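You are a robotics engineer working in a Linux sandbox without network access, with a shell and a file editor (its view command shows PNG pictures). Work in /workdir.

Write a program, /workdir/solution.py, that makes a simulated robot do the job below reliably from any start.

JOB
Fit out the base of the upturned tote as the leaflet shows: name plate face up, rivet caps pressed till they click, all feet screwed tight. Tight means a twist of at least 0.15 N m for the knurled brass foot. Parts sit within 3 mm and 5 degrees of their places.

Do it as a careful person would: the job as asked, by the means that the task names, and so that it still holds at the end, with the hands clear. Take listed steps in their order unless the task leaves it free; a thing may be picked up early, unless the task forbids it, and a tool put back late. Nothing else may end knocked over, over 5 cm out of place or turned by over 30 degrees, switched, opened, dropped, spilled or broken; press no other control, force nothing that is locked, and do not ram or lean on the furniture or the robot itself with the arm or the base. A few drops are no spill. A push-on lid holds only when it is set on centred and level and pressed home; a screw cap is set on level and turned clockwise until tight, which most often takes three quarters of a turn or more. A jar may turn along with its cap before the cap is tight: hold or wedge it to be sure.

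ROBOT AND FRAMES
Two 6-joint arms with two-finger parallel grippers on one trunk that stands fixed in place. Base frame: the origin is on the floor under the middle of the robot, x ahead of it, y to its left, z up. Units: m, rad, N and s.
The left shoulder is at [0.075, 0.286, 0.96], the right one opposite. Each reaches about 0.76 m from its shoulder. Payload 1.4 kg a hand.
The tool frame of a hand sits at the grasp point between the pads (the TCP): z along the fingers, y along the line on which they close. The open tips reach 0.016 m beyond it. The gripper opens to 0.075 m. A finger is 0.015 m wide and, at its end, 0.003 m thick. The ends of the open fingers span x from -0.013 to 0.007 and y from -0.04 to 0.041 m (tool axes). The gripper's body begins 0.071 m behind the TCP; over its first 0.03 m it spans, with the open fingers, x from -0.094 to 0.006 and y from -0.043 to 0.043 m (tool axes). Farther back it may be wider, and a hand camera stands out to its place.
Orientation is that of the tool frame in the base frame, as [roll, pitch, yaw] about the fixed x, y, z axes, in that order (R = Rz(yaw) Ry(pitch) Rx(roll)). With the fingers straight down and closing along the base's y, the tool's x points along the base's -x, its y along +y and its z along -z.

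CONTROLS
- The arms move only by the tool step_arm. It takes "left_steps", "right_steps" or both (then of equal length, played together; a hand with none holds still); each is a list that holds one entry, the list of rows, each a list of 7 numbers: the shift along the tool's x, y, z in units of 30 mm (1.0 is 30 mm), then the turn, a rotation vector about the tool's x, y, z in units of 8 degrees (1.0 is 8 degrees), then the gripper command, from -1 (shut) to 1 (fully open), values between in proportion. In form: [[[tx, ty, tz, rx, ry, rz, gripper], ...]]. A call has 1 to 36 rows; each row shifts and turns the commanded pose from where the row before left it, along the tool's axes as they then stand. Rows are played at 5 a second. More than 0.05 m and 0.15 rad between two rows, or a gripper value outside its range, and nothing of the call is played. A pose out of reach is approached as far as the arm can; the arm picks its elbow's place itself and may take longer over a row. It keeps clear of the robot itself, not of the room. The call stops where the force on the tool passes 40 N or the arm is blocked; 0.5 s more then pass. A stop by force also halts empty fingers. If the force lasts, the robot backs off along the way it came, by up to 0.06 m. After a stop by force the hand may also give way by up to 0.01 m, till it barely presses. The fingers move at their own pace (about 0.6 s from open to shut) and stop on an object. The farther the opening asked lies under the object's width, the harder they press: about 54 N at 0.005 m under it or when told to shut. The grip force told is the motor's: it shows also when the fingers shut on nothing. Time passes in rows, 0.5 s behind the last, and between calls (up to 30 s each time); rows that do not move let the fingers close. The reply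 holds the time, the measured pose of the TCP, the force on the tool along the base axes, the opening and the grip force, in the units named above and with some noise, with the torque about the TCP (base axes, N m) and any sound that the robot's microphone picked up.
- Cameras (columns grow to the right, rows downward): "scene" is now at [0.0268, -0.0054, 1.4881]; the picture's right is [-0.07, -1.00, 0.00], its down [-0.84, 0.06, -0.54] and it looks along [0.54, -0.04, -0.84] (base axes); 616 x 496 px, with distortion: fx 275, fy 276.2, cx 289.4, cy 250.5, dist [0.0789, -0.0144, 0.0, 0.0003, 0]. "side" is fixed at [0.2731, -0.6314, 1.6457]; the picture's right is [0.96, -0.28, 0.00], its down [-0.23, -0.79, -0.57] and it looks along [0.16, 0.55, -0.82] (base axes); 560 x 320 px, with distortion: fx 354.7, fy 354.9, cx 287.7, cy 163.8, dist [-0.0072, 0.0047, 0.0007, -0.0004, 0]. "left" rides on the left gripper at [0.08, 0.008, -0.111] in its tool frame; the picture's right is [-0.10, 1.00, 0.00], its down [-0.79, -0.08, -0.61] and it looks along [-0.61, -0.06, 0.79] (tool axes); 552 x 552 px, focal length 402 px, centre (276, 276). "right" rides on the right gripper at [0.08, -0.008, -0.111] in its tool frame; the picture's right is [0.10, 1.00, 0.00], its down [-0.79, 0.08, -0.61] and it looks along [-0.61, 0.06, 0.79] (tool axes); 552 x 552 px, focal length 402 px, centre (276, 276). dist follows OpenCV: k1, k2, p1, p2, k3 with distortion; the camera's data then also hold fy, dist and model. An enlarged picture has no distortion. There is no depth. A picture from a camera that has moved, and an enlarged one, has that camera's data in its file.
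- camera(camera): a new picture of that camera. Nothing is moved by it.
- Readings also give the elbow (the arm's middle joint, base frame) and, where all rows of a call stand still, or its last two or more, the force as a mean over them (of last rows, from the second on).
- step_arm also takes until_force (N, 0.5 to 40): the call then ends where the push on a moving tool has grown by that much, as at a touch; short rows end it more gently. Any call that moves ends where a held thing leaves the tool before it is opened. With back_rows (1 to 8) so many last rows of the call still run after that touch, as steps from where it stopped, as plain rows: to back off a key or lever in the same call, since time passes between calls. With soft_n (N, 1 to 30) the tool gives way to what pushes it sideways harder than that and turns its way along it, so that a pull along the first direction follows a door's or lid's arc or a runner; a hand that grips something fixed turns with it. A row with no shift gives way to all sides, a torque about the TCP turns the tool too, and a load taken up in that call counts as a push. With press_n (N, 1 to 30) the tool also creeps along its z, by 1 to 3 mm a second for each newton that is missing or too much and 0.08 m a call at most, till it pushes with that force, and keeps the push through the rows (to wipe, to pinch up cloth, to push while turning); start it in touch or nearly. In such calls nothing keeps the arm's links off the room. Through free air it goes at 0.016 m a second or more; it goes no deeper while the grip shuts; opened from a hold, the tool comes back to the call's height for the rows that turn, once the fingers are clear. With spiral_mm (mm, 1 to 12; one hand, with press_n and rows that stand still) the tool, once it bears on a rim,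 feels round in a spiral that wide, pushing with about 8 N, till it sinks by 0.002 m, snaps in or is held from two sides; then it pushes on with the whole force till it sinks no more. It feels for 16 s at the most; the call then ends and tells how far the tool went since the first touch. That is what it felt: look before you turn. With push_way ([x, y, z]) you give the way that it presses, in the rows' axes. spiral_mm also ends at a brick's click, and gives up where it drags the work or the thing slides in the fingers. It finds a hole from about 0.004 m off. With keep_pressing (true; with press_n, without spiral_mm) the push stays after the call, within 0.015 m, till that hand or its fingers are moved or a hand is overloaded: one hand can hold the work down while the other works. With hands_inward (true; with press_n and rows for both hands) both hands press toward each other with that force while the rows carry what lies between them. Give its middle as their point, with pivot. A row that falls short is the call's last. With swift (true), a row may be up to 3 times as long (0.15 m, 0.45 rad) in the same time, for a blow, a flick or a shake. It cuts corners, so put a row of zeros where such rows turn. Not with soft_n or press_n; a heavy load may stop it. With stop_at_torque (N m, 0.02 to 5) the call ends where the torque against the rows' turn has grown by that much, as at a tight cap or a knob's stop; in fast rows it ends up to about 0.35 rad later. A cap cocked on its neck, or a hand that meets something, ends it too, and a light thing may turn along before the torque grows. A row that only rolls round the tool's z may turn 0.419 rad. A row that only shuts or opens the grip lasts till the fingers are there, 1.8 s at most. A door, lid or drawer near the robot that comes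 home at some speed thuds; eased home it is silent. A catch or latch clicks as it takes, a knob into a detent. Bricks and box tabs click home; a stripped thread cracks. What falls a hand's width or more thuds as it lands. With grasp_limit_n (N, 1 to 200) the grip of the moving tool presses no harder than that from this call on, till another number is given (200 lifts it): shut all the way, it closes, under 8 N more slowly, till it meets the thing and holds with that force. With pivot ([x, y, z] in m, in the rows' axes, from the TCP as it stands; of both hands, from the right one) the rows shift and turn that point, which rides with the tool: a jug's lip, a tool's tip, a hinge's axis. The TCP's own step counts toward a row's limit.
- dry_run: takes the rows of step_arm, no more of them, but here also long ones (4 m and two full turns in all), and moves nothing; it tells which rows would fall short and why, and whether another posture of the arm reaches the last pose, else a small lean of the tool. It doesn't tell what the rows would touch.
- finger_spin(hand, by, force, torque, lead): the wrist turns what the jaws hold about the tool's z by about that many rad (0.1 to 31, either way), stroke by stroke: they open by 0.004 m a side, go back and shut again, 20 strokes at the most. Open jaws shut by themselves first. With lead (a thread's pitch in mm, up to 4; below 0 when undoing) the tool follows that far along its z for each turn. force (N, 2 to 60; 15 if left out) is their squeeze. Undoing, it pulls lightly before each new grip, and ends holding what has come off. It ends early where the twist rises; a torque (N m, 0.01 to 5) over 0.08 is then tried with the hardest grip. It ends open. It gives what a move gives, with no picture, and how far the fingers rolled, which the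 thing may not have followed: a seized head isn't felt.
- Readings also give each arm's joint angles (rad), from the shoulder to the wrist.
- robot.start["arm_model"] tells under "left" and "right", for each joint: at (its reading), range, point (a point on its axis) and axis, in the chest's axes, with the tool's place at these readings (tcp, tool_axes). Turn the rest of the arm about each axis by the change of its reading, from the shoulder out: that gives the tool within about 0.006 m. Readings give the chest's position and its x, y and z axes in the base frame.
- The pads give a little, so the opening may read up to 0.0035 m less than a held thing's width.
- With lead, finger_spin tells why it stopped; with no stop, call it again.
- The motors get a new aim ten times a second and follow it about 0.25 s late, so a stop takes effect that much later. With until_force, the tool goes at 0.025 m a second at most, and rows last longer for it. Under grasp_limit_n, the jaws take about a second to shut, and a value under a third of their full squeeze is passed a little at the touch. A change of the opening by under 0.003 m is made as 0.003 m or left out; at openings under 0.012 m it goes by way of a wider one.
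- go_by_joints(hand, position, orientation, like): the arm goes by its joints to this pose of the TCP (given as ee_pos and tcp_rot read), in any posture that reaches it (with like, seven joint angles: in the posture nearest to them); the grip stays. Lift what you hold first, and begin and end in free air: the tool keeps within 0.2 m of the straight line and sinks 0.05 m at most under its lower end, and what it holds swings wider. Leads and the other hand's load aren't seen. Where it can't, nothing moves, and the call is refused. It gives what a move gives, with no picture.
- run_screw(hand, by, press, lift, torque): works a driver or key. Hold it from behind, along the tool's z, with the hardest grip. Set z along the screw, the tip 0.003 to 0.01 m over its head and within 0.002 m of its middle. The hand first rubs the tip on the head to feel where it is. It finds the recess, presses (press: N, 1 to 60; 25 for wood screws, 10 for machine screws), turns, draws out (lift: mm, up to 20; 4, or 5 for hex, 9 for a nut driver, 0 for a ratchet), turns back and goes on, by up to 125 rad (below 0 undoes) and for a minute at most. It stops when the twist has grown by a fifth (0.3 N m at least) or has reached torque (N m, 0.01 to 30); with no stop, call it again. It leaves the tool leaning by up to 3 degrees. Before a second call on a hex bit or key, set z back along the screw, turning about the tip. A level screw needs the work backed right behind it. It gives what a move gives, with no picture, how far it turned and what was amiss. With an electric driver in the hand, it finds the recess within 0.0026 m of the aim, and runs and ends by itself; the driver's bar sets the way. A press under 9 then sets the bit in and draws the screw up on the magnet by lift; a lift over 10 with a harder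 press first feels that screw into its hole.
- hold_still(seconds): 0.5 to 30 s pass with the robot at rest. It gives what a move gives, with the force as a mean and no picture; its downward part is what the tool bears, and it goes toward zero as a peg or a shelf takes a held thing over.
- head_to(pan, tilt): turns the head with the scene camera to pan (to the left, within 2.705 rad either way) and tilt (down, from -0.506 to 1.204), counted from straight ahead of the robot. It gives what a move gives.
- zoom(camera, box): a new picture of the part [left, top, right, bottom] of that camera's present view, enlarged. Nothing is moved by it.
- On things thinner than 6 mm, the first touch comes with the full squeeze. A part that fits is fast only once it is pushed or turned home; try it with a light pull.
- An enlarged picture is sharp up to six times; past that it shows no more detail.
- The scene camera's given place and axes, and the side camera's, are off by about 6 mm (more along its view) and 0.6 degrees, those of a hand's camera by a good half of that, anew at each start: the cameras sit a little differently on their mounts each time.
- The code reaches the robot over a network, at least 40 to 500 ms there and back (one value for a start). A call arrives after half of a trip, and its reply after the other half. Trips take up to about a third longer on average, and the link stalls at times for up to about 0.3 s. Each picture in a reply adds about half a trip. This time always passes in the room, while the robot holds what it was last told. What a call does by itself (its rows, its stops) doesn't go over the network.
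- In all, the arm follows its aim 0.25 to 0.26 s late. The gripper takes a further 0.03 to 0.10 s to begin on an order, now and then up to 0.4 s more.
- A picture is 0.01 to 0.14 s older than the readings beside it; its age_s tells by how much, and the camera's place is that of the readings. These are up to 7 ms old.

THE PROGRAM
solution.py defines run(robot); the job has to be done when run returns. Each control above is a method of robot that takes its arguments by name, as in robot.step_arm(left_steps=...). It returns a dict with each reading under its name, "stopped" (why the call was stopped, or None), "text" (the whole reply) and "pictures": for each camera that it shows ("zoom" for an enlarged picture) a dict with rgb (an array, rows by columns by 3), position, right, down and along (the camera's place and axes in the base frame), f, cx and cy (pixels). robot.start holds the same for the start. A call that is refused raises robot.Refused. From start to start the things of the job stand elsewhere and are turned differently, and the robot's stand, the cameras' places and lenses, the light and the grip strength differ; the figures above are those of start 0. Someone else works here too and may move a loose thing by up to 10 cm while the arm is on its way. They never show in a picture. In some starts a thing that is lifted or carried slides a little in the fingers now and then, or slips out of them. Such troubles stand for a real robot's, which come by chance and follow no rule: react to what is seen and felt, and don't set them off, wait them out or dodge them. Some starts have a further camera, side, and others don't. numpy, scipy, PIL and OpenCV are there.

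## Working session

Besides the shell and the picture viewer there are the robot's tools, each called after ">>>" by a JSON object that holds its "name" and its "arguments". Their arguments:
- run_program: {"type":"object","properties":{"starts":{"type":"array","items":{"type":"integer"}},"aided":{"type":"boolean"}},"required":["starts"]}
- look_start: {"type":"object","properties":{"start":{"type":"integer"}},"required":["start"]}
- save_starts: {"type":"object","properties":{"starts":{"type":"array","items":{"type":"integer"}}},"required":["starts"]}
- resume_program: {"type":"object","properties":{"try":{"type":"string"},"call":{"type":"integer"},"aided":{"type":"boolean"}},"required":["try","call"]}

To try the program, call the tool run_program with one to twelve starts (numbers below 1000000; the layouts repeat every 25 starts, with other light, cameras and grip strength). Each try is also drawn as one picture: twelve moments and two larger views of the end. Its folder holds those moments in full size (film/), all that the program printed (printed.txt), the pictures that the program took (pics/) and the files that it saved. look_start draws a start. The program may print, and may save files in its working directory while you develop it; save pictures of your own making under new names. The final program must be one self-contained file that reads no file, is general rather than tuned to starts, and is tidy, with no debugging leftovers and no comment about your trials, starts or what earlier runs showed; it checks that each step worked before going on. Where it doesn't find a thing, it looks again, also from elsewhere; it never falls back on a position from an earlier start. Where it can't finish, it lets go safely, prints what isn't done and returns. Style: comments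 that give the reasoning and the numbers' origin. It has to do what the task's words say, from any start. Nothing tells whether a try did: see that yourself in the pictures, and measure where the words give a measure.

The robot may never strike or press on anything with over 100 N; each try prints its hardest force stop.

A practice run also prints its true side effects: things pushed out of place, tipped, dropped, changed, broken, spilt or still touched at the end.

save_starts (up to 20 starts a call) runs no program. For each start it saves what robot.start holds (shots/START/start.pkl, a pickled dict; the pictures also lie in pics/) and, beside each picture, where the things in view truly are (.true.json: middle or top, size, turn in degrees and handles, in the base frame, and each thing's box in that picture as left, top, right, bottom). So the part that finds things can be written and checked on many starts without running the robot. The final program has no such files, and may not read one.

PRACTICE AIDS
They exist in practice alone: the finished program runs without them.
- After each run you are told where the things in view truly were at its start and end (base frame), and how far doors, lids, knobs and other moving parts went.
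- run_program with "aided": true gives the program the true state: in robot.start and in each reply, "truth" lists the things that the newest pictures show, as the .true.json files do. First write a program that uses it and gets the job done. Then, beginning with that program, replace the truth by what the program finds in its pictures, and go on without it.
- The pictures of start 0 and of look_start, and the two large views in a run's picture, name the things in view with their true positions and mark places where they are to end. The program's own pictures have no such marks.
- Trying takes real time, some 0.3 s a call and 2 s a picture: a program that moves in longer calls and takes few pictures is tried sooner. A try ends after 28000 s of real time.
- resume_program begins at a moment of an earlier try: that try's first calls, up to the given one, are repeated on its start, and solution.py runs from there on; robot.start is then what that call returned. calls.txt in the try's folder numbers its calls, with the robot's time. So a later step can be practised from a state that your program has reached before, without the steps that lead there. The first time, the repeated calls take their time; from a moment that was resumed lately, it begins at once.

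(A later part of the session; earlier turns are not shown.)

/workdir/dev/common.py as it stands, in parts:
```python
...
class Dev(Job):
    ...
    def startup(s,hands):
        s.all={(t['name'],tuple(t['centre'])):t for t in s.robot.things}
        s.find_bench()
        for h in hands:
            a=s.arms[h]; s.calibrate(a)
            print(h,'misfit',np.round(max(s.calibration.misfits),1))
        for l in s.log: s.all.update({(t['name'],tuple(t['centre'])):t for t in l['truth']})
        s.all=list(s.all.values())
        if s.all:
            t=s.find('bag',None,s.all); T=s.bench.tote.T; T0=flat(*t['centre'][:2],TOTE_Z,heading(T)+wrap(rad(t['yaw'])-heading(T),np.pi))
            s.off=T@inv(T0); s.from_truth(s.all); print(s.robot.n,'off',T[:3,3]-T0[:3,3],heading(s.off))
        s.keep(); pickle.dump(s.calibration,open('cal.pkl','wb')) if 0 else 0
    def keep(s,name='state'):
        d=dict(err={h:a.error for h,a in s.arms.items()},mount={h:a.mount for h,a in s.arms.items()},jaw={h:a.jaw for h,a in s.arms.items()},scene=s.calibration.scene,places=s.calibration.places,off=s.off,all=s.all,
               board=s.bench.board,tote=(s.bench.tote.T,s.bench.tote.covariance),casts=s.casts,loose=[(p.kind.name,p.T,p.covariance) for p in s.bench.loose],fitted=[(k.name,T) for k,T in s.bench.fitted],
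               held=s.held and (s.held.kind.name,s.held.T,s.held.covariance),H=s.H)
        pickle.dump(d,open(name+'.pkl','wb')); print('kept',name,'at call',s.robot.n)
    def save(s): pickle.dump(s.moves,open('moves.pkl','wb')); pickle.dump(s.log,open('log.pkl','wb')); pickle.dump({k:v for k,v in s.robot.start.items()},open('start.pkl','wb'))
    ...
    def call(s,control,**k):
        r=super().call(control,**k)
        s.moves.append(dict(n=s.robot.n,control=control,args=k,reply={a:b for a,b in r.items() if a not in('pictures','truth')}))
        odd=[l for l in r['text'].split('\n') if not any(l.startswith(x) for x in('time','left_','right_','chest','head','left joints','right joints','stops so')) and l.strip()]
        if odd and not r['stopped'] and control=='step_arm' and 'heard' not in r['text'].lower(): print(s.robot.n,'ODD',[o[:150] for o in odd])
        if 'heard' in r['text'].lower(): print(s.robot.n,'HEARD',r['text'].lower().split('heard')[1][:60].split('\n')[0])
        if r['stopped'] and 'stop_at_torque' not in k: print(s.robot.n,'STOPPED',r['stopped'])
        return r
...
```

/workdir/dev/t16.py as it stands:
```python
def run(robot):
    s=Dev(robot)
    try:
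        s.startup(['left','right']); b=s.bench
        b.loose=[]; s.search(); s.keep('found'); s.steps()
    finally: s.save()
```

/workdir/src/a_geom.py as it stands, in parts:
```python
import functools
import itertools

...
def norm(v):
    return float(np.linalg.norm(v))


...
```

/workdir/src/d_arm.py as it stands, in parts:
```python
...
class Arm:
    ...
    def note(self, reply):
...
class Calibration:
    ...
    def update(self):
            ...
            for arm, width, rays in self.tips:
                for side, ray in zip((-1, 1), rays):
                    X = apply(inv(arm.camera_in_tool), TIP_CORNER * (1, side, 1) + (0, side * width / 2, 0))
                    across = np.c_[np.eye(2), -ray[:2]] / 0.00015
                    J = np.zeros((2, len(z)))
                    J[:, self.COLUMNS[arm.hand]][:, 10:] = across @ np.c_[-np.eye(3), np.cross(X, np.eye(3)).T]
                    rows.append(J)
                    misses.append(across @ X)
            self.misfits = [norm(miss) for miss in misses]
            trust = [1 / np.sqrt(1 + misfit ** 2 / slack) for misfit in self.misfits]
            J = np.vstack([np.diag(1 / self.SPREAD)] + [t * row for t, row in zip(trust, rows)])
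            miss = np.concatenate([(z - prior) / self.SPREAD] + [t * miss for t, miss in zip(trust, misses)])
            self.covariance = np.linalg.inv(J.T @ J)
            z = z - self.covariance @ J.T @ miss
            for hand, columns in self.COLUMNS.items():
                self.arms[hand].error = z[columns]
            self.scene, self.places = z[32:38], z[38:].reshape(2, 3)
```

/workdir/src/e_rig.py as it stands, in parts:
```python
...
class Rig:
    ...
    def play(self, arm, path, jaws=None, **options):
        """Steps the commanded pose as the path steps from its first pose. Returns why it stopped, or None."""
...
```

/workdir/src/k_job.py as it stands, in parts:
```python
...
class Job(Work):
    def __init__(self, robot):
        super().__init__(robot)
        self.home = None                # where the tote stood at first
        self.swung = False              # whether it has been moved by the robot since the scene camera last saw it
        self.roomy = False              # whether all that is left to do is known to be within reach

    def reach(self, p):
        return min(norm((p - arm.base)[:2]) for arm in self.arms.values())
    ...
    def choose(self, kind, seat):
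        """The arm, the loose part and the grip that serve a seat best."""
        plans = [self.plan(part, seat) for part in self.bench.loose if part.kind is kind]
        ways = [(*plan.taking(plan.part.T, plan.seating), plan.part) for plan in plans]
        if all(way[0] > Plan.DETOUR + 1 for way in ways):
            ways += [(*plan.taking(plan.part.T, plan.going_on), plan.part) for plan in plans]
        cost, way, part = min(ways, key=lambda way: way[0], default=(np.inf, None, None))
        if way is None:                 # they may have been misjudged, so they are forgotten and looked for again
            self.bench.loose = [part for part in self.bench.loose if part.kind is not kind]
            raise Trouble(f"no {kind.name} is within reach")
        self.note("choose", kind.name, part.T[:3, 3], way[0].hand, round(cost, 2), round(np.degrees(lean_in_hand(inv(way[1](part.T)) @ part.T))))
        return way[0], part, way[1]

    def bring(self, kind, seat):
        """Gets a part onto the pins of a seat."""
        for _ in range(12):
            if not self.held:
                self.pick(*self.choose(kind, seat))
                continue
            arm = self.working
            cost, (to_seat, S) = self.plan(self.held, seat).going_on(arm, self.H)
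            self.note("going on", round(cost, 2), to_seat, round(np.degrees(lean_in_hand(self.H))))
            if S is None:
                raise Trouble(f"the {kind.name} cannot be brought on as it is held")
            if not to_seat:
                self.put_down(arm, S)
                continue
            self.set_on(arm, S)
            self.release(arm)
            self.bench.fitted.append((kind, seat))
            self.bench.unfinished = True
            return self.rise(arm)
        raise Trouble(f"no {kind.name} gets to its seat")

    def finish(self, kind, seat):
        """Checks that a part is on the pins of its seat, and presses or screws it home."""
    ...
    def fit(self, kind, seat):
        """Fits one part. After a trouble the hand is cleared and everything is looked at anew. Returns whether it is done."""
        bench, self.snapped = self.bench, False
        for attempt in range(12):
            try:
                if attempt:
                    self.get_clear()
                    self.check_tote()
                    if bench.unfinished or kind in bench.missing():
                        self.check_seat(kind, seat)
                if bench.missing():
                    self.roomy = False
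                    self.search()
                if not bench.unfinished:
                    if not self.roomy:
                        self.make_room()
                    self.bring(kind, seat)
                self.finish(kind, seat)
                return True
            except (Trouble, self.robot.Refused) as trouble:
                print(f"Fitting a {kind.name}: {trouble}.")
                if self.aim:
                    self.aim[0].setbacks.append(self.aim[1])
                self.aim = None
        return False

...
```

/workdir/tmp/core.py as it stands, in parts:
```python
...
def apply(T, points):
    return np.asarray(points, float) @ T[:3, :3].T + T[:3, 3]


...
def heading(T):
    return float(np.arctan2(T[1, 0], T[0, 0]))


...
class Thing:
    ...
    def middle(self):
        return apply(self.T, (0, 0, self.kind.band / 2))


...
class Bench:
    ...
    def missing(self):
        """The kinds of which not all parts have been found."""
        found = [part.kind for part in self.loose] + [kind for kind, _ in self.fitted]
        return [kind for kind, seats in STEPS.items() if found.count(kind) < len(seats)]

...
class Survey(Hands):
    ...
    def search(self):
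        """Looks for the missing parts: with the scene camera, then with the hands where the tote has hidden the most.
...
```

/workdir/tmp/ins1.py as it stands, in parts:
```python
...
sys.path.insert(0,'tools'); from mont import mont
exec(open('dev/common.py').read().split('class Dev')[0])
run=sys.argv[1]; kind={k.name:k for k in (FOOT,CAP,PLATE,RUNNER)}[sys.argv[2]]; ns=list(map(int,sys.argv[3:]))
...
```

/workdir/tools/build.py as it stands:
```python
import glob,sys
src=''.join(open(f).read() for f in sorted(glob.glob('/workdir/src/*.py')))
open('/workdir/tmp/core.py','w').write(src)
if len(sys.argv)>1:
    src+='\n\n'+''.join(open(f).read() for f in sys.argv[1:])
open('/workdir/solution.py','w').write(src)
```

```bash
cd /workdir && cat src/e_rig.py src/f_move.py; grep -n "note" src/*.py | cut -c1-110
```

```text
# ---------------------------------------------------------------------------------------------------------------
# The robot's controls
# ---------------------------------------------------------------------------------------------------------------
class Rig:
    """Thin layer over the robot: keeps the arms' readings, turns poses into rows, and gives calibrated views."""

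    def __init__(self, robot):
        self.robot = robot
        pictures = {hand: robot.start["pictures"].get(hand) or robot.camera(camera=hand)["pictures"][hand] for hand in HANDS}
        self.arms = {hand: Arm(robot.start, hand, View(pictures[hand])) for hand in HANDS}
        self.calibration = Calibration(self.arms)
        self.casts = {}                 # each camera's colour cast, once it has seen the mat
        self.reply = robot.start
        self.snapped = False            # set by the sound of a cap going home

    def call(self, control, **arguments):
        self.reply = getattr(self.robot, control)(**arguments)
        sounds = "".join(self.reply["text"].lower().split("heard")[1:])
        self.snapped = self.snapped or "snap" in sounds or "click" in sounds
        for arm in self.arms.values():
            if arm.hand + "_ee_pos" in self.reply:
                arm.note(self.reply)
        return self.reply

    def play(self, arm, path, jaws=None, **options):
        """Steps the commanded pose as the path steps from its first pose. Returns why it stopped, or None."""
        rows = []
        for i in range(1, len(path)):
            step = unnudge(inv(path[i - 1]) @ path[i])
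            arm.jaw = arm.jaw if jaws is None else jaws[i - 1]
            rows.append([*map(float, step[:3] / 0.03), *map(float, step[3:] / rad(8)), 2 * float(arm.jaw) / JAW_OPEN - 1])
        for i in range(0, len(rows), 36):
            stopped = self.call("step_arm", **{arm.hand + "_steps": [rows[i:i + 36]]}, **options)["stopped"]
            if stopped:                 # this sets the command back to where the arm is
                arm.command, arm.lead = None, np.zeros(6)
                return stopped
        return None

    def follow(self, arm, path, step=0.048, turn=0.145, **options):
        """Plays a path of joint angles. Each joint's command leads by its friction, the way that it has last turned."""
        poses = []
        for before, q in zip(path[:1] + path, path):
            arm.lead = np.clip(arm.lead + 8 * (q - before), -arm.FRICTION, arm.FRICTION)
            P = arm.chain(q + arm.lead)[0]
            poses += line(poses[-1], P, step, turn)[1:] if poses else [P]
        return self.play(arm, poses, **options)

    def look(self, camera, box=None):
        if box is None:
            view = View(self.robot.camera(camera=camera)["pictures"][camera])
        else:
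            view = View(self.robot.zoom(camera=camera, box=[int(b) for b in box])["pictures"]["zoom"])
        view.balance(self.casts.get(camera, (0, 0)))
        view.stance = None
        if camera in self.arms:
            arm = self.arms[camera]
            view.told = arm.read @ arm.mount    # the place given with the picture strays from the readings by some mm
            view.stance = stance_at(arm, arm.q, arm.way)
            view.hidden = finger_mask(view, inv(arm.camera_in_tool), arm.width)
        view.T = self.calibration.camera(view)
        return view


def line(A, B, step=0.03, turn=0.12):
    """Poses from A to B, both included, with the TCP on a straight line."""
    shift, spin = B[:3, 3] - A[:3, 3], rotvec(A[:3, :3].T @ B[:3, :3])
    n = max(1, int(np.ceil(max(norm(shift) / step, norm(spin) / turn) - 1e-9)))
    return [frame(A[:3, :3] @ rot(spin * i / n), A[:3, 3] + shift * i / n) for i in range(n + 1)]


# ---------------------------------------------------------------------------------------------------------------
# Free room, and moves through it
# ---------------------------------------------------------------------------------------------------------------
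class Trouble(Exception):
    """A step did not come out as it should."""


def attitude(yaw, lean=0.0, tilt=0.0):
    """A hand that points down with its camera behind it as seen along yaw. Lean turns it about the closing line, so
    that the fingers point ahead and the camera sinks; tilt lifts one finger against the other."""
    return rot_z(yaw) @ rot([tilt, 0, 0]) @ rot([0, -lean, 0]) @ DOWN


@functools.lru_cache(maxsize=None)
def hand_hull(width):
    """Balls (x, y, z, radius) on the outside of the hand, in the tool's frame."""
    balls = []
    for side in (-1, 1):
        for z in np.arange(TIP_Z, -0.05, -0.007):
            back = np.interp(z, (-0.047, -0.030, TIP_Z), (-0.085, -0.045, -0.006))
            thick = np.interp(z, (-0.040, TIP_Z), (0.035, 0.003))
            across = np.linspace(0, thick, 2 + int(thick / 0.015))
            balls += [(x, side * (width / 2 + y), z, 0) for x in (back, 0.007) for y in across]
            balls += [(x, side * (width / 2 + y), z, 0) for x in np.arange(-0.001, back, -0.014) for y in (0, thick)]
        rail = max(0.050, width / 2 + 0.035)
        balls += [(x, side * y, z, 0) for x, z in ((-0.094, -0.055), (-0.094, -0.085), (0.006, -0.055), (0.006, -0.085))
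                  for y in np.linspace(0.006, rail, 5)]
        balls += [(x, side * rail, z, 0) for x in np.linspace(-0.077, -0.011, 5) for z in (-0.055, -0.085)]
    balls += [(-0.044, 0, z, 0.034) for z in (-0.10, -0.13)]
    balls += [(0.083, 0, -0.113, 0.023), (0.05, 0, -0.113, 0.010), (0.02, 0, -0.113, 0.010)]     # camera and its rod
    return np.array(balls)


def arm_hull(arm, q, width, load=(), caution=0.0):
    """Balls round the hand, what it carries (balls in the tool's frame), the wrist and the forearm.

    The fingertips are placed by sight, so errors grow with the distance from them: the balls grow by caution times that.
    """
    tool, joints, _ = arm.chain(arm.true_angles(q))
    hand = np.vstack([hand_hull(round(width, 3)), *load])
    links = [joints[4], joints[5]] + [joints[3] + (joints[2] - joints[3]) * t for t in np.linspace(0, 1, 5)]
    from_tips = np.r_[np.minimum(TIP_Z - hand[:, 2], 0.12), [0.12] * len(links)]
    radii = np.r_[hand[:, 3], [0.048] * len(links)] + caution * from_tips
    return np.c_[np.vstack([apply(tool, hand[:, :3]), links]) + arm.stray, radii]


def box(T, half, low, high):
    """An upright box round the level frame T, from the height low to high, as (frame's inverse, half sizes)."""
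    return inv(flat(T[0, 3], T[1, 3], (low + high) / 2, heading(T))), vec(half[0], half[1], (high - low) / 2)


def gap(balls, boxes):
    """The least distance between balls and boxes; below zero where they overlap."""
    frames, halves = np.array([b[0] for b in boxes]), np.array([b[1] for b in boxes])
    beyond = np.abs(balls[:, :3] @ frames[:, :3, :3].transpose(0, 2, 1) + frames[:, None, :3, 3]) - halves[:, None]
    distance = np.sqrt((np.maximum(beyond, 0) ** 2).sum(2)) + np.minimum(beyond.max(2), 0)
    return float((distance - balls[:, 3]).min())


# The robot's own deck, and side walls that keep the arms over the bench.
FENCE = [box(flat(-0.06, 0, 0, 0), (0.20, 0.45), 0.5, 0.91),
         box(flat(0.4, 0.76, 0, 0), (1.0, 0.2), 0.5, 1.6), box(flat(0.4, -0.92, 0, 0), (1.0, 0.2), 0.5, 1.6)]


def raised(arm, q, height):
    """Joint angles with the TCP straight over its place at q, the hand leaning outward as far as reach demands."""
    T = arm.true_pose(q)
    if T[2, 3] >= height:
        return q
    outward = np.cross(unit((T[:3, 3] - arm.base) * (1, 1, 0)), UP)
    for lean in rad(np.arange(0, 50, 6)):
        found = arm.solve(frame(rot(outward * lean) @ T[:3, :3], (T[0, 3], T[1, 3], height)), q)
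        if found is not None:
            return found
    return None


def joint_path(stations):
    """Even joint steps through the stations, small enough for one row each."""
    path = [stations[0]]
    for a, b in zip(stations, stations[1:]):
        d = np.abs(b - a)
        n = int(np.ceil(max((d @ (0.6, 0.6, 0.45, 0.25, 0.2, 0.05)) / 0.045, (d[[0, 4, 5]].sum() + abs(sum((b - a)[1:4]))) / 0.13)))
        path += [a + (b - a) * i / n for i in range(1, n + 1)]
    return path


def plan_route(arm, goal, boxes, width, load=()):
    """The lowest joint path to the goal that keeps 25 mm clear (near its ends: as clear as they are). Failing that, the
    one that comes closest to it, if it keeps 10 mm; or None."""
    ends = [(arm.true_pose(q)[:3, 3], gap(arm_hull(arm, q, width, load), boxes)) for q in (arm.q, goal)]
    best = (np.inf, None)
    for height in (0.0, 0.80, 0.84, 0.92, 0.95, 0.98, 1.01, 1.05):
        over = [raised(arm, q, height) for q in (arm.q, goal)]
        if over[0] is None or over[1] is None:
            continue
        halfway = [raised(arm, q, (end[2] + height) / 2) for q, (end, _) in zip((arm.q, goal), ends)]
        path, lack = joint_path([q for q in (arm.q, halfway[0], *over, halfway[1], goal) if q is not None]), 0.0
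        for q in path[1:-1]:
            tcp, room = arm.true_pose(q)[:3, 3], gap(arm_hull(arm, q, width, load), boxes)
            wanted = min([0.025] + [there - 0.003 + 0.1 * norm(tcp - end) for end, there in ends])
            lack = max(lack, wanted - room if room > min(0.010, wanted - 0.002) else np.inf)
            if lack >= best[0]:
                break
        best = min(best, (lack, path), key=lambda route: route[0])
        if lack == 0:
            break
    return best[1]
src/d_arm.py:44:        self.note(start)
src/d_arm.py:49:    def note(self, reply):
src/e_rig.py:24:                arm.note(self.reply)
src/i_hands.py:145:            self.note("stray", arm.hand, part.T[:3, 3] - expected)
src/i_hands.py:175:        self.note("held", round(share, 2), self.H[:3, 3], round(np.degrees(lean_in_hand(sel
src/i_hands.py:204:            self.note("first", arm.hand, np.array(found) / 1000, np.array([(guess.T - tote.
src/i_survey.py:74:            self.note("bench", [(fit[0], fit[3]) for view in calibration.views for fit in v
src/i_survey.py:168:            self.note("view", k, [(fit[0], fit[3]) for fit in view.fits], rays is not None
src/i_survey.py:217:            self.note("inspect", kind.name, arm.hand, round(result[0], 2), result[1].T[:3,
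src/i_survey.py:249:            self.note("search", arm.hand, round(shown[i] @ unseen, 1), round(shown.any(0) 
src/j_work.py:62:        self.note("spot", kind.name, round(score, 2), seen.middle - part.middle, round(np.deg
src/j_work.py:164:            self.note("aim", aims, "over", over)
src/j_work.py:170:            self.note("dab", landed, self.holes(arm, S), round(chance, 2))
src/j_work.py:182:            self.note("sink", self.holes(arm, S))
src/j_work.py:196:        self.note("seated", kind.name, found, seen[:3, 3], round(np.degrees(np.arccos(min(1,
src/j_work.py:230:            self.note("press", force, arm.force[2], (inv(P) @ arm.tool)[:3, 3], self.snapped
src/j_work.py:257:            self.note("swing", gone, pull / 1000, arm.force / 1000)
src/j_work.py:280:        self.note("stroke", arm.hand, round(cost, 2), *np.degrees([lean, first, last]).round
src/j_work.py:304:            self.note("turn", round(turned / 2 / np.pi, 2), round(np.degrees(turn)), stopped
src/j_work.py:312:    def note(self, *words):
src/k_job.py:54:        self.note("runner", T[:2, 3], round(np.degrees(heading(T))), np.round(costs, 2).tolist
src/k_job.py:80:        self.note("places", (costs + 2 * np.sum(efforts, 0)).round(1).tolist(), np.array(effor
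src/k_job.py:92:                self.note("aside", part.kind.name, part.T[:3, 3], round(now, 2), round(later, 
src/k_job.py:118:            self.note("walk", misses)
src/k_job.py:134:        self.note("room", (goal - self.bench.tote.T)[:2, 3], round(np.degrees(heading(inv(sel
src/k_job.py:167:        self.note("choose", kind.name, part.T[:3, 3], way[0].hand, round(cost, 2), round(np.d
src/k_job.py:178:            self.note("going on", round(cost, 2), to_seat, round(np.degrees(lean_in_hand(self
```

```bash
cd /workdir && python3 - <<'EOF'
def sub(f,a,b,n=1):
    s=open(f).read(); assert s.count(a)==n,(f,a,s.count(a)); open(f,'w').write(s.replace(a,b))
sub('src/a_geom.py','import functools\n','''"""Fits out the base of the upturned tote: name plate, two rivet caps, two leather runners and four brass feet.

The arms are several millimetres and degrees off, which is more than the parts' play. So each arm is first calibrated on
the mat's edges and the tote's seam, and all close work is done by sight: the hand's camera measures the held part and its
pins in one picture, which cancels what is left of the arm's error. Every step is checked by sight, touch or sound. After
a trouble the hand is cleared, the bench is looked at anew and the step is planned again.

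Poses are 4x4 matrices in the base frame unless said otherwise. Costs have no unit; an easy grip costs about nothing.
"""
import functools
''')
sub('src/d_arm.py','''            self.misfits = [norm(miss) for miss in misses]
            trust = [1 / np.sqrt(1 + misfit ** 2 / slack) for misfit in self.misfits]
''','''            trust = [1 / np.sqrt(1 + norm(miss) ** 2 / slack) for miss in misses]
''')
sub('dev/common.py',"            print(h,'misfit',np.round(max(s.calibration.misfits),1))\n",'')
sub('src/d_arm.py','self.note(start)','self.take_readings(start)')
sub('src/d_arm.py','def note(self, reply)','def take_readings(self, reply)')
sub('src/e_rig.py','''        self.reply = robot.start
''','')
sub('src/e_rig.py','''        self.reply = getattr(self.robot, control)(**arguments)
        sounds = "".join(self.reply["text"].lower().split("heard")[1:])
''','''        reply = getattr(self.robot, control)(**arguments)
        sounds = "".join(reply["text"].lower().split("heard")[1:])
''')
sub('src/e_rig.py','''            if arm.hand + "_ee_pos" in self.reply:
                arm.note(self.reply)
        return self.reply
''','''            if arm.hand + "_ee_pos" in reply:
                arm.take_readings(reply)
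        return reply
''')
sub('dev/common.py',"r=super().call(control,**k)\n","r=s.reply=super().call(control,**k)\n")
sub('src/k_job.py','''        self.roomy = False              # whether all that is left to do is known to be within reach
''','''        self.roomy = False              # whether all that is left to do is known to be within reach
        self.troubles = Trouble, robot.Refused, ValueError, cv2.error   # the last two: a fit to a picture that shows too little
''')
sub('src/k_job.py','except (Trouble, self.robot.Refused) as trouble:','except self.troubles as trouble:',3)
sub('src/k_job.py','''                self.finish(kind, seat)
                return True
''','''                self.finish(kind, seat)
                print(f"Fitted a {kind.name}.")
                return True
''')
EOF
cat > tools/final.py <<'EOF'
import glob,re
src=''.join(open(f).read() for f in sorted(glob.glob('/workdir/src/*.py')))
hook='\n    def note(self, *words):\n        pass\n'
assert src.count(hook)==1
src=src.replace(hook,'')
src=re.sub(r'(?m)^ *self\.note\(.*\n','',src)
assert 'note(' not in src
compile(src,'solution.py','exec')
open('/workdir/solution.py','w').write(src)
EOF
python3 tools/build.py dev/common.py dev/t16.py && python3 tools/final.py && wc -l solution.py && python3 - <<'EOF'
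import ast,re,builtins,symtable
s=open('/workdir/solution.py').read(); t=ast.parse(s)
print('longest',max(map(len,s.split('\n'))))
# names defined but never used, and globals used but never defined
words=re.findall(r'\w+',s)
print('unused',[n.name for n in ast.walk(t) if isinstance(n,(ast.FunctionDef,ast.ClassDef)) and words.count(n.name)==1],
      [x.id for n in t.body if isinstance(n,ast.Assign) for tt in n.targets for x in ast.walk(tt) if isinstance(x,ast.Name) and words.count(x.id)==1])
for f in ast.walk(t):
    if isinstance(f,ast.FunctionDef):
        st={n.id for n in ast.walk(f) if isinstance(n,ast.Name) and isinstance(n.ctx,ast.Store)}; ld={n.id for n in ast.walk(f) if isinstance(n,ast.Name) and isinstance(n.ctx,ast.Load)}
        if st-ld-{'_'}: print('unused local',f.name,st-ld-{'_'})
ns={}; exec(s,ns)
def walk(tb):
    for x in tb.get_symbols():
        if x.is_global() and x.is_referenced() and x.get_name() not in ns and not hasattr(builtins,x.get_name()): print('undefined',tb.get_name(),x.get_name())
    for c in tb.get_children(): walk(c)
walk(symtable.symtable(s,'s','exec'))
print([w for w in ('open(','pickle','truth','start 0','trial') if w in s])
EOF
```

```text
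2357 solution.py
longest 141
unused ['run'] []
unused local choose {'cost'}
unused local bring {'cost'}
undefined top x
undefined top y
undefined top z
undefined top post
undefined top stud
undefined top kind
undefined top seats
undefined top seat
[]
```

```bash
cd /workdir && python3 - <<'EOF'
def sub(f,a,b,n=1):
    s=open(f).read(); assert s.count(a)==n,(f,a,s.count(a)); open(f,'w').write(s.replace(a,b))
sub('src/k_job.py','cost, way, part = min(ways','_, way, part = min(ways')
sub('src/k_job.py','way[0].hand, round(cost, 2), round','way[0].hand, round(_, 2), round')
sub('src/k_job.py','cost, (to_seat, S) = self.plan','_, (to_seat, S) = self.plan')
sub('src/k_job.py','"going on", round(cost, 2)','"going on", round(_, 2)')
EOF
python3 tools/build.py dev/common.py dev/t16.py && python3 tools/final.py && tail -5 solution.py && cp solution.py final_v1.py
```

```text
        print("Not fitted: " + ", ".join(undone) + "." if undone else "All parts are fitted.")


def run(robot):
    Job(robot).do()
```

>>> {"name": "run_program", "arguments": {"starts": [12,13]}}

```text
start 12: the program ran to its end; ended at 2507 s after 1530 calls; force stops 0; side effects: none; picture: runs/050_start12/film.png
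truly, at the start (base frame, m): upturned tote bag middle [0.534, -0.064, 0.818], turned -171.0 degrees; leather runner middle [0.48, 0.192, 0.759], turned -88.0 degrees; leather runner middle [0.546, 0.194, 0.759], turned -88.0 degrees; brass name plate middle [0.559, -0.305, 0.758], turned -88.0 degrees; rivet cap middle [0.504, -0.288, 0.754], turned 79.0 degrees; knurled brass foot middle [0.357, 0.23, 0.757], turned -55.0 degrees; knurled brass foot middle [0.411, 0.2, 0.757], turned 132.0 degrees; knurled brass foot middle [0.481, -0.427, 0.757], turned -54.0 degrees; knurled brass foot middle [0.456, -0.314, 0.757], turned 64.0 degrees
truly, at the end (base frame, m): upturned tote bag middle [0.499, -0.063, 0.818], turned 176.0 degrees; leather runner middle [0.502, -0.026, 0.876], turned -3.0 degrees; leather runner middle [0.498, -0.1, 0.876], turned -4.0 degrees; brass name plate middle [0.5, -0.062, 0.875], turned 176.0 degrees; rivet cap middle [0.468, -0.061, 0.883], turned 130.0 degrees; rivet cap middle [0.53, -0.065, 0.883], turned 95.0 degrees; knurled brass foot middle [0.417, -0.02, 0.887], turned -85.0 degrees; knurled brass foot middle [0.412, -0.094, 0.887], turned -137.0 degrees; knurled brass foot middle [0.587, -0.031, 0.887], turned 35.0 degrees; knurled brass foot middle [0.582, -0.105, 0.887], turned 127.0 degrees
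Fitted a plate.
Fitted a cap.
Fitted a cap.
Fitted a runner.
Fitting a runner: a move was stopped: stopped in row 3 (left hand): the held thing left the tool; the commanded pose is now the measured one.
Fitted a runner.
Fitted a foot.
Fitted a foot.
Fitted a foot.
Fitted a foot.
All parts are fitted.

start 13: the program ran to its end; ended at 7697 s after 2549 calls; force stops 0; side effects: none; picture: runs/050_start13/film.png
truly, at the start (base frame, m): upturned tote bag middle [0.564, -0.044, 0.818], turned 79.0 degrees; leather runner middle [0.437, 0.255, 0.759], turned -90.0 degrees; leather runner middle [0.503, 0.255, 0.759], turned -90.0 degrees; brass name plate middle [0.5, -0.245, 0.758], turned -90.0 degrees; rivet cap middle [0.418, -0.182, 0.754], turned -97.0 degrees; rivet cap middle [0.422, -0.27, 0.754], turned 110.0 degrees; knurled brass foot middle [0.56, 0.199, 0.757], turned -149.0 degrees; knurled brass foot middle [0.366, 0.235, 0.757], turned -140.0 degrees; knurled brass foot middle [0.278, -0.149, 0.757], turned -116.0 degrees; knurled brass foot middle [0.521, -0.325, 0.757], turned -12.0 degrees; tote job board middle [0.425, 0.0, 0.748], turned -90.0 degrees
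truly, at the end (base frame, m): upturned tote bag middle [0.564, -0.044, 0.818], turned 79.0 degrees; leather runner middle [0.437, 0.255, 0.759], turned -90.0 degrees; leather runner middle [0.503, 0.255, 0.759], turned -90.0 degrees; brass name plate middle [0.564, -0.044, 0.875], turned -101.0 degrees; rivet cap middle [0.418, -0.182, 0.754], turned -97.0 degrees; rivet cap middle [0.57, -0.013, 0.883], turned -153.0 degrees; knurled brass foot middle [0.56, 0.199, 0.757], turned -149.0 degrees; knurled brass foot middle [0.366, 0.235, 0.757], turned -140.0 degrees; knurled brass foot middle [0.278, -0.149, 0.757], turned -116.0 degrees; knurled brass foot middle [0.521, -0.325, 0.757], turned -12.0 degrees
Fitted a plate.
Fitted a cap.
Fitting a cap: the cap is not in the hand.
Fitting a cap: the cap is not in the hand.
Fitting a cap: the cap is not where it was.
Fitting a cap: the cap is not in the hand.
Fitting a cap: the cap is not where it was.
Fitting a cap: the cap is not in the hand.
Fitting a cap: the cap is not in the hand.
Fitting a cap: the cap is not where it was.
Fitting a cap: the cap is not where it was.
Fitting a cap: the cap is not in the hand.
Fitting a cap: the cap is not in the hand.
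Fitting a cap: the cap is not in the hand.
Giving up: a cap could not be fitted.
Not fitted: 1 x cap, 2 x runner, 4 x foot.
```

```bash
cd /workdir && ls runs/050_start13 && ls runs/050_start13/pics | wc -l && ls runs/050_start13/pics | head -6 && head -c 900 runs/050_start13/calls.txt && grep -c . runs/050_start13/calls.txt && grep -n "grasp_limit" runs/050_start13/calls.txt | cut -c1-200 | head -20
```

```text
calls.txt
film
film.png
pics
printed.txt
solution.py
1506
000_left.json
000_left.png
000_right.json
000_right.png
000_scene.json
000_scene.png
1 6.2 s step_arm
2 9.0 s step_arm
3 10.4 s head_to
4 10.8 s camera
5 11.7 s zoom
6 12.6 s zoom
7 13.2 s zoom
8 23.7 s step_arm
9 27.8 s step_arm
10 29.2 s hold_still
11 29.5 s camera
12 36.2 s step_arm
13 37.5 s hold_still
14 37.8 s camera
15 43.8 s step_arm
16 45.1 s hold_still
17 45.4 s camera
18 49.9 s step_arm
19 51.2 s hold_still
20 51.5 s camera
21 55.2 s step_arm
22 56.5 s hold_still
23 56.8 s camera
24 59.4 s step_arm
25 60.7 s hold_still
26 61.0 s camera
27 66.3 s step_arm
28 67.6 s hold_still
29 67.9 s camera
30 75.2 s step_arm
31 76.4 s hold_still
32 76.7 s camera
33 84.2 s step_arm
34 85.5 s hold_still
35 85.8 s camera
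36 90.2 s step_arm
37 97.2 s step_arm
38 101.5 s step_arm
39 102.8 s hold_still
40 103.1 s camera
41 111.6 s step_arm
42 112.9 s hold_still
43 113.2 s camera
44 120.2 s step_arm
45 121.5 s hold_still
46 121.8 s camera
47 127.1 s step_arm
48 128.4 s hold_still
42549
```

View /workdir/runs/050_start13/film.png

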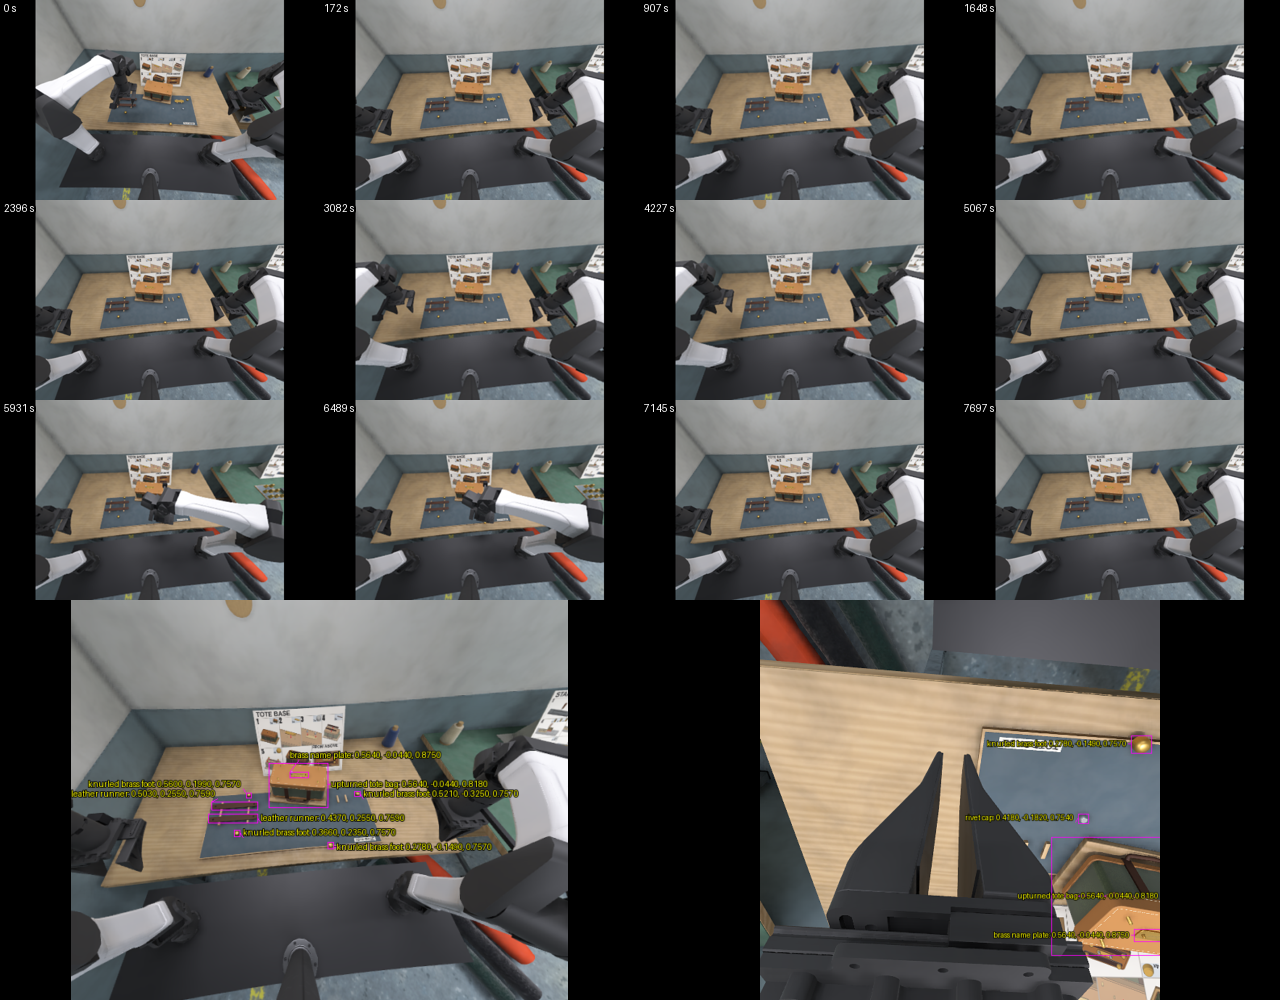

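```bash
cd /workdir && ls runs/050_start13/pics | grep png | sed -n '20,110p' | tr '\n' ' '; cat runs/050_start13/pics/$(ls runs/050_start13/pics | grep json | sed -n 30p); cat > tmp/sheet.py <<'EOF'
import sys,glob,cv2,numpy as np,os
run,a,b=sys.argv[1],int(sys.argv[2]),int(sys.argv[3]); w=int(sys.argv[4]) if len(sys.argv)>4 else 190
fs=sorted(glob.glob(f'/workdir/runs/{run}/pics/*.png'),key=lambda f:int(os.path.basename(f).split('_')[0]))
ims=[]
for f in fs:
    n=int(os.path.basename(f).split('_')[0])
    if a<=n<=b:
        im=cv2.resize(cv2.imread(f),(w,w),interpolation=cv2.INTER_AREA); cv2.putText(im,os.path.basename(f)[:-4],(3,14),0,.45,(0,255,255),1); ims.append(im)
k=1520//w
while len(ims)%k: ims.append(ims[0]*0)
cv2.imwrite('/workdir/tmp/o.png',np.vstack([np.hstack(ims[i:i+k]) for i in range(0,len(ims),k)]))
EOF
```

```text
062_right.png 066_right.png 070_right.png 074_right.png 078_right.png 082_right.png 086_scene.png 087_zoom.png 088_zoom.png 092_left.png 097_right.png 1002_left.png 1005_left.png 1011_zoom.png 1016_left.png 1019_left.png 1022_left.png 1027_right.png 102_left.png 1030_right.png 1034_right.png 1038_left.png 1041_zoom.png 1046_right.png 1050_left.png 1056_zoom.png 1059_right.png 1062_zoom.png 1065_zoom.png 1066_zoom.png 1070_scene.png 1071_zoom.png 1075_right.png 1076_zoom.png 107_zoom.png 1080_scene.png 1081_zoom.png 1082_zoom.png 1085_left.png 1088_left.png 1091_zoom.png 1095_zoom.png 1099_zoom.png 1103_left.png 1107_right.png 1110_right.png 1114_left.png 1119_right.png 1124_zoom.png 1127_left.png 112_zoom.png 1130_left.png 1136_zoom.png 1139_zoom.png 1143_zoom.png 1147_right.png 1150_right.png 1153_zoom.png 1154_zoom.png 1157_zoom.png 1160_right.png 1164_left.png 1167_zoom.png 1170_zoom.png 1171_zoom.png 1174_left.png 1177_left.png 117_zoom.png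 1180_left.png 1183_left.png 1186_left.png 1191_right.png 1195_right.png 1199_left.png 1202_zoom.png 1206_zoom.png 1212_zoom.png 1217_left.png 1222_right.png 1225_zoom.png 1228_right.png 1231_zoom.png 1235_zoom.png 1237_zoom.png 123_zoom.png 1244_scene.png 1245_zoom.png 1249_right.png 1250_zoom.png 1254_scene.png 1255_zoom.png {"position": [0.5582, -0.3929, 0.9595], "right": [-0.9733, -0.2258, -0.0404], "down": [-0.1919, 0.7051, 0.6826], "along": [-0.1256, 0.6722, -0.7297], "f": 401.8, "cx": 276.0, "cy": 276.0, "age_s": 0.02}
```

```bash
cd /workdir && python3 tmp/sheet.py 050_start13 86 290
```

```text
(no output)
```

View /workdir/tmp/o.png

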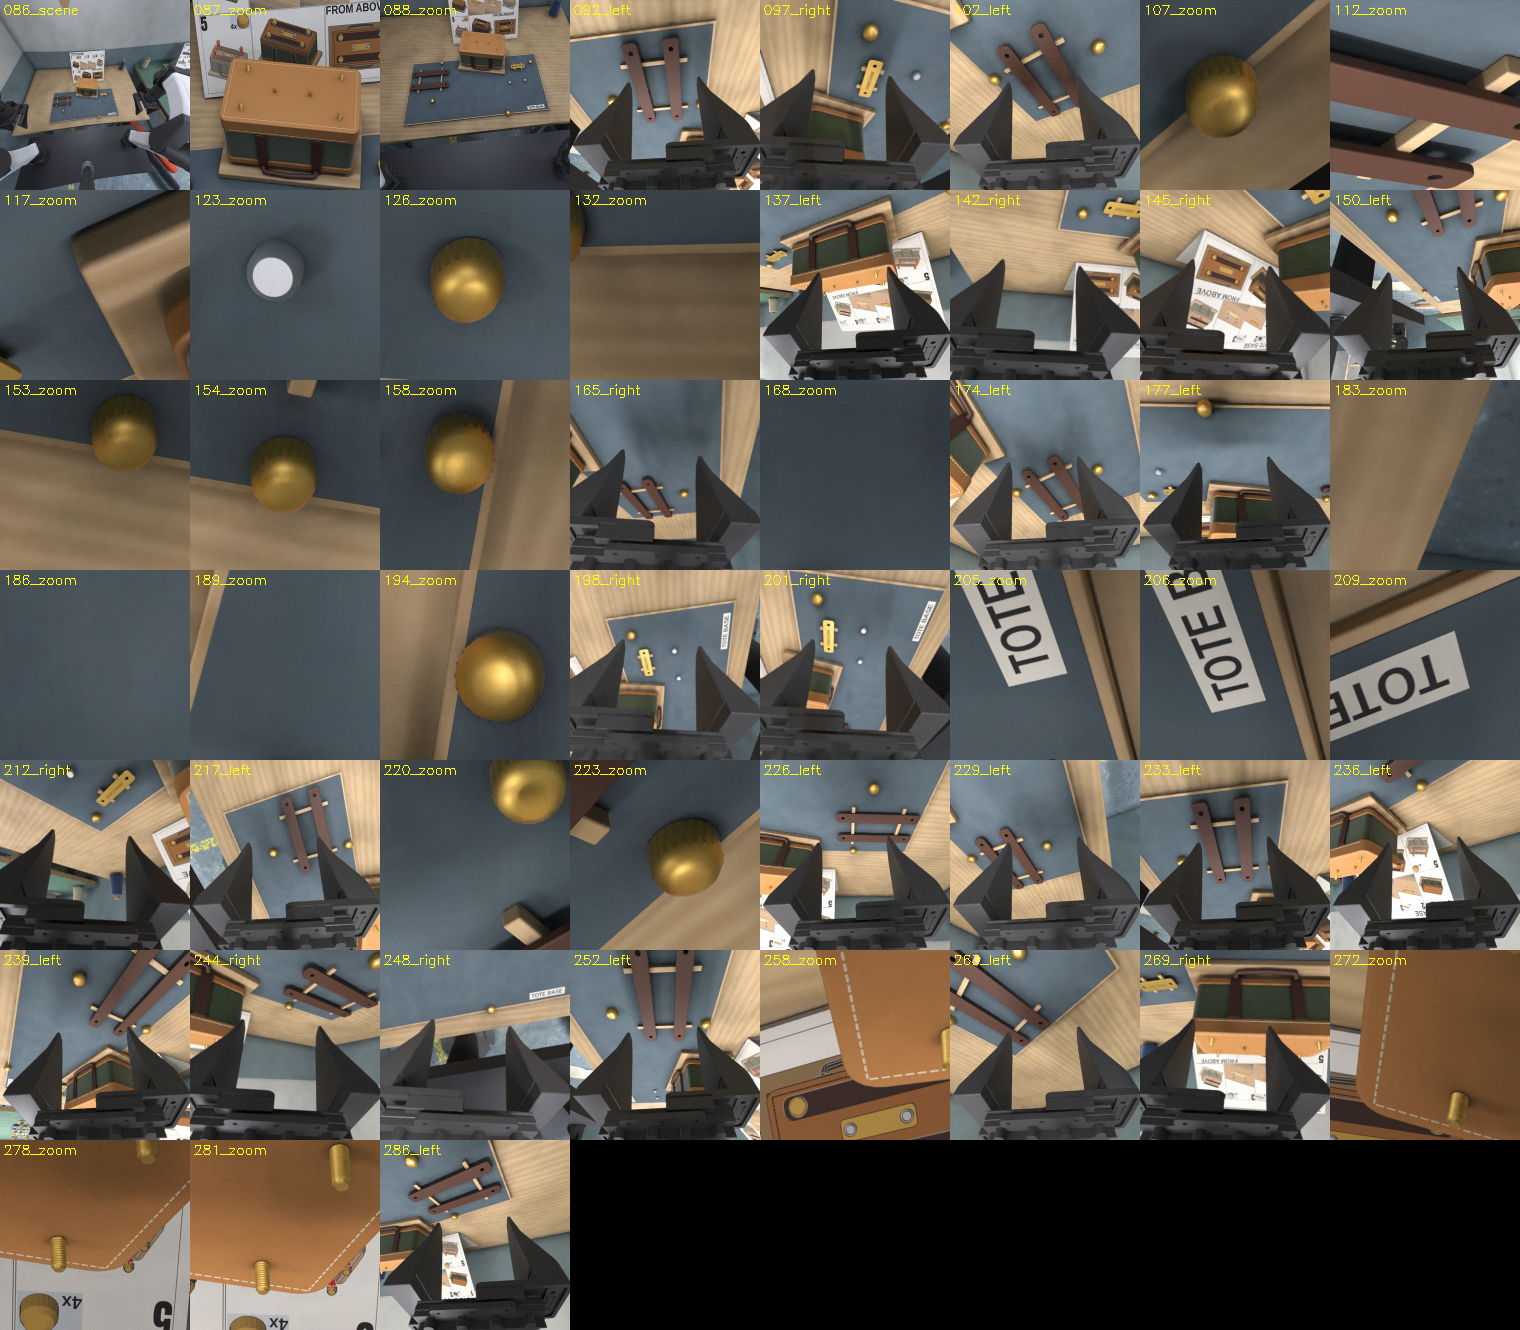

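```bash
cd /workdir && cat > dev/t21.py <<'EOF'
def run(robot):
    s=Dev(robot); s.verbose=True
    try:
        s.startup(['left','right']); b=s.bench
        print('board',b.board[:2,3],np.degrees(heading(b.board)),'tote',b.tote.T[:2,3],np.degrees(heading(b.tote.T)),'casts',s.casts,'scene',s.calibration.scene)
        b.loose=[]; s.search(); s.keep('found')
        s.all=list({(t['name'],tuple(t['centre'])):t for l in s.log for t in l['truth']}.values())
        print('MISSING',[k.name for k in b.missing()],'calls',s.robot.n,[(p.kind.name,round(1000*min([norm(apply(s.off,t['centre'])[:2]-p.middle[:2]) for t in s.all if p.kind.name in t['name']],default=9)),round(np.degrees(p.tilt))) for p in b.loose])
    finally: s.save()
EOF
python3 tools/build.py dev/common.py dev/t21.py
```

```text
(no output)
```

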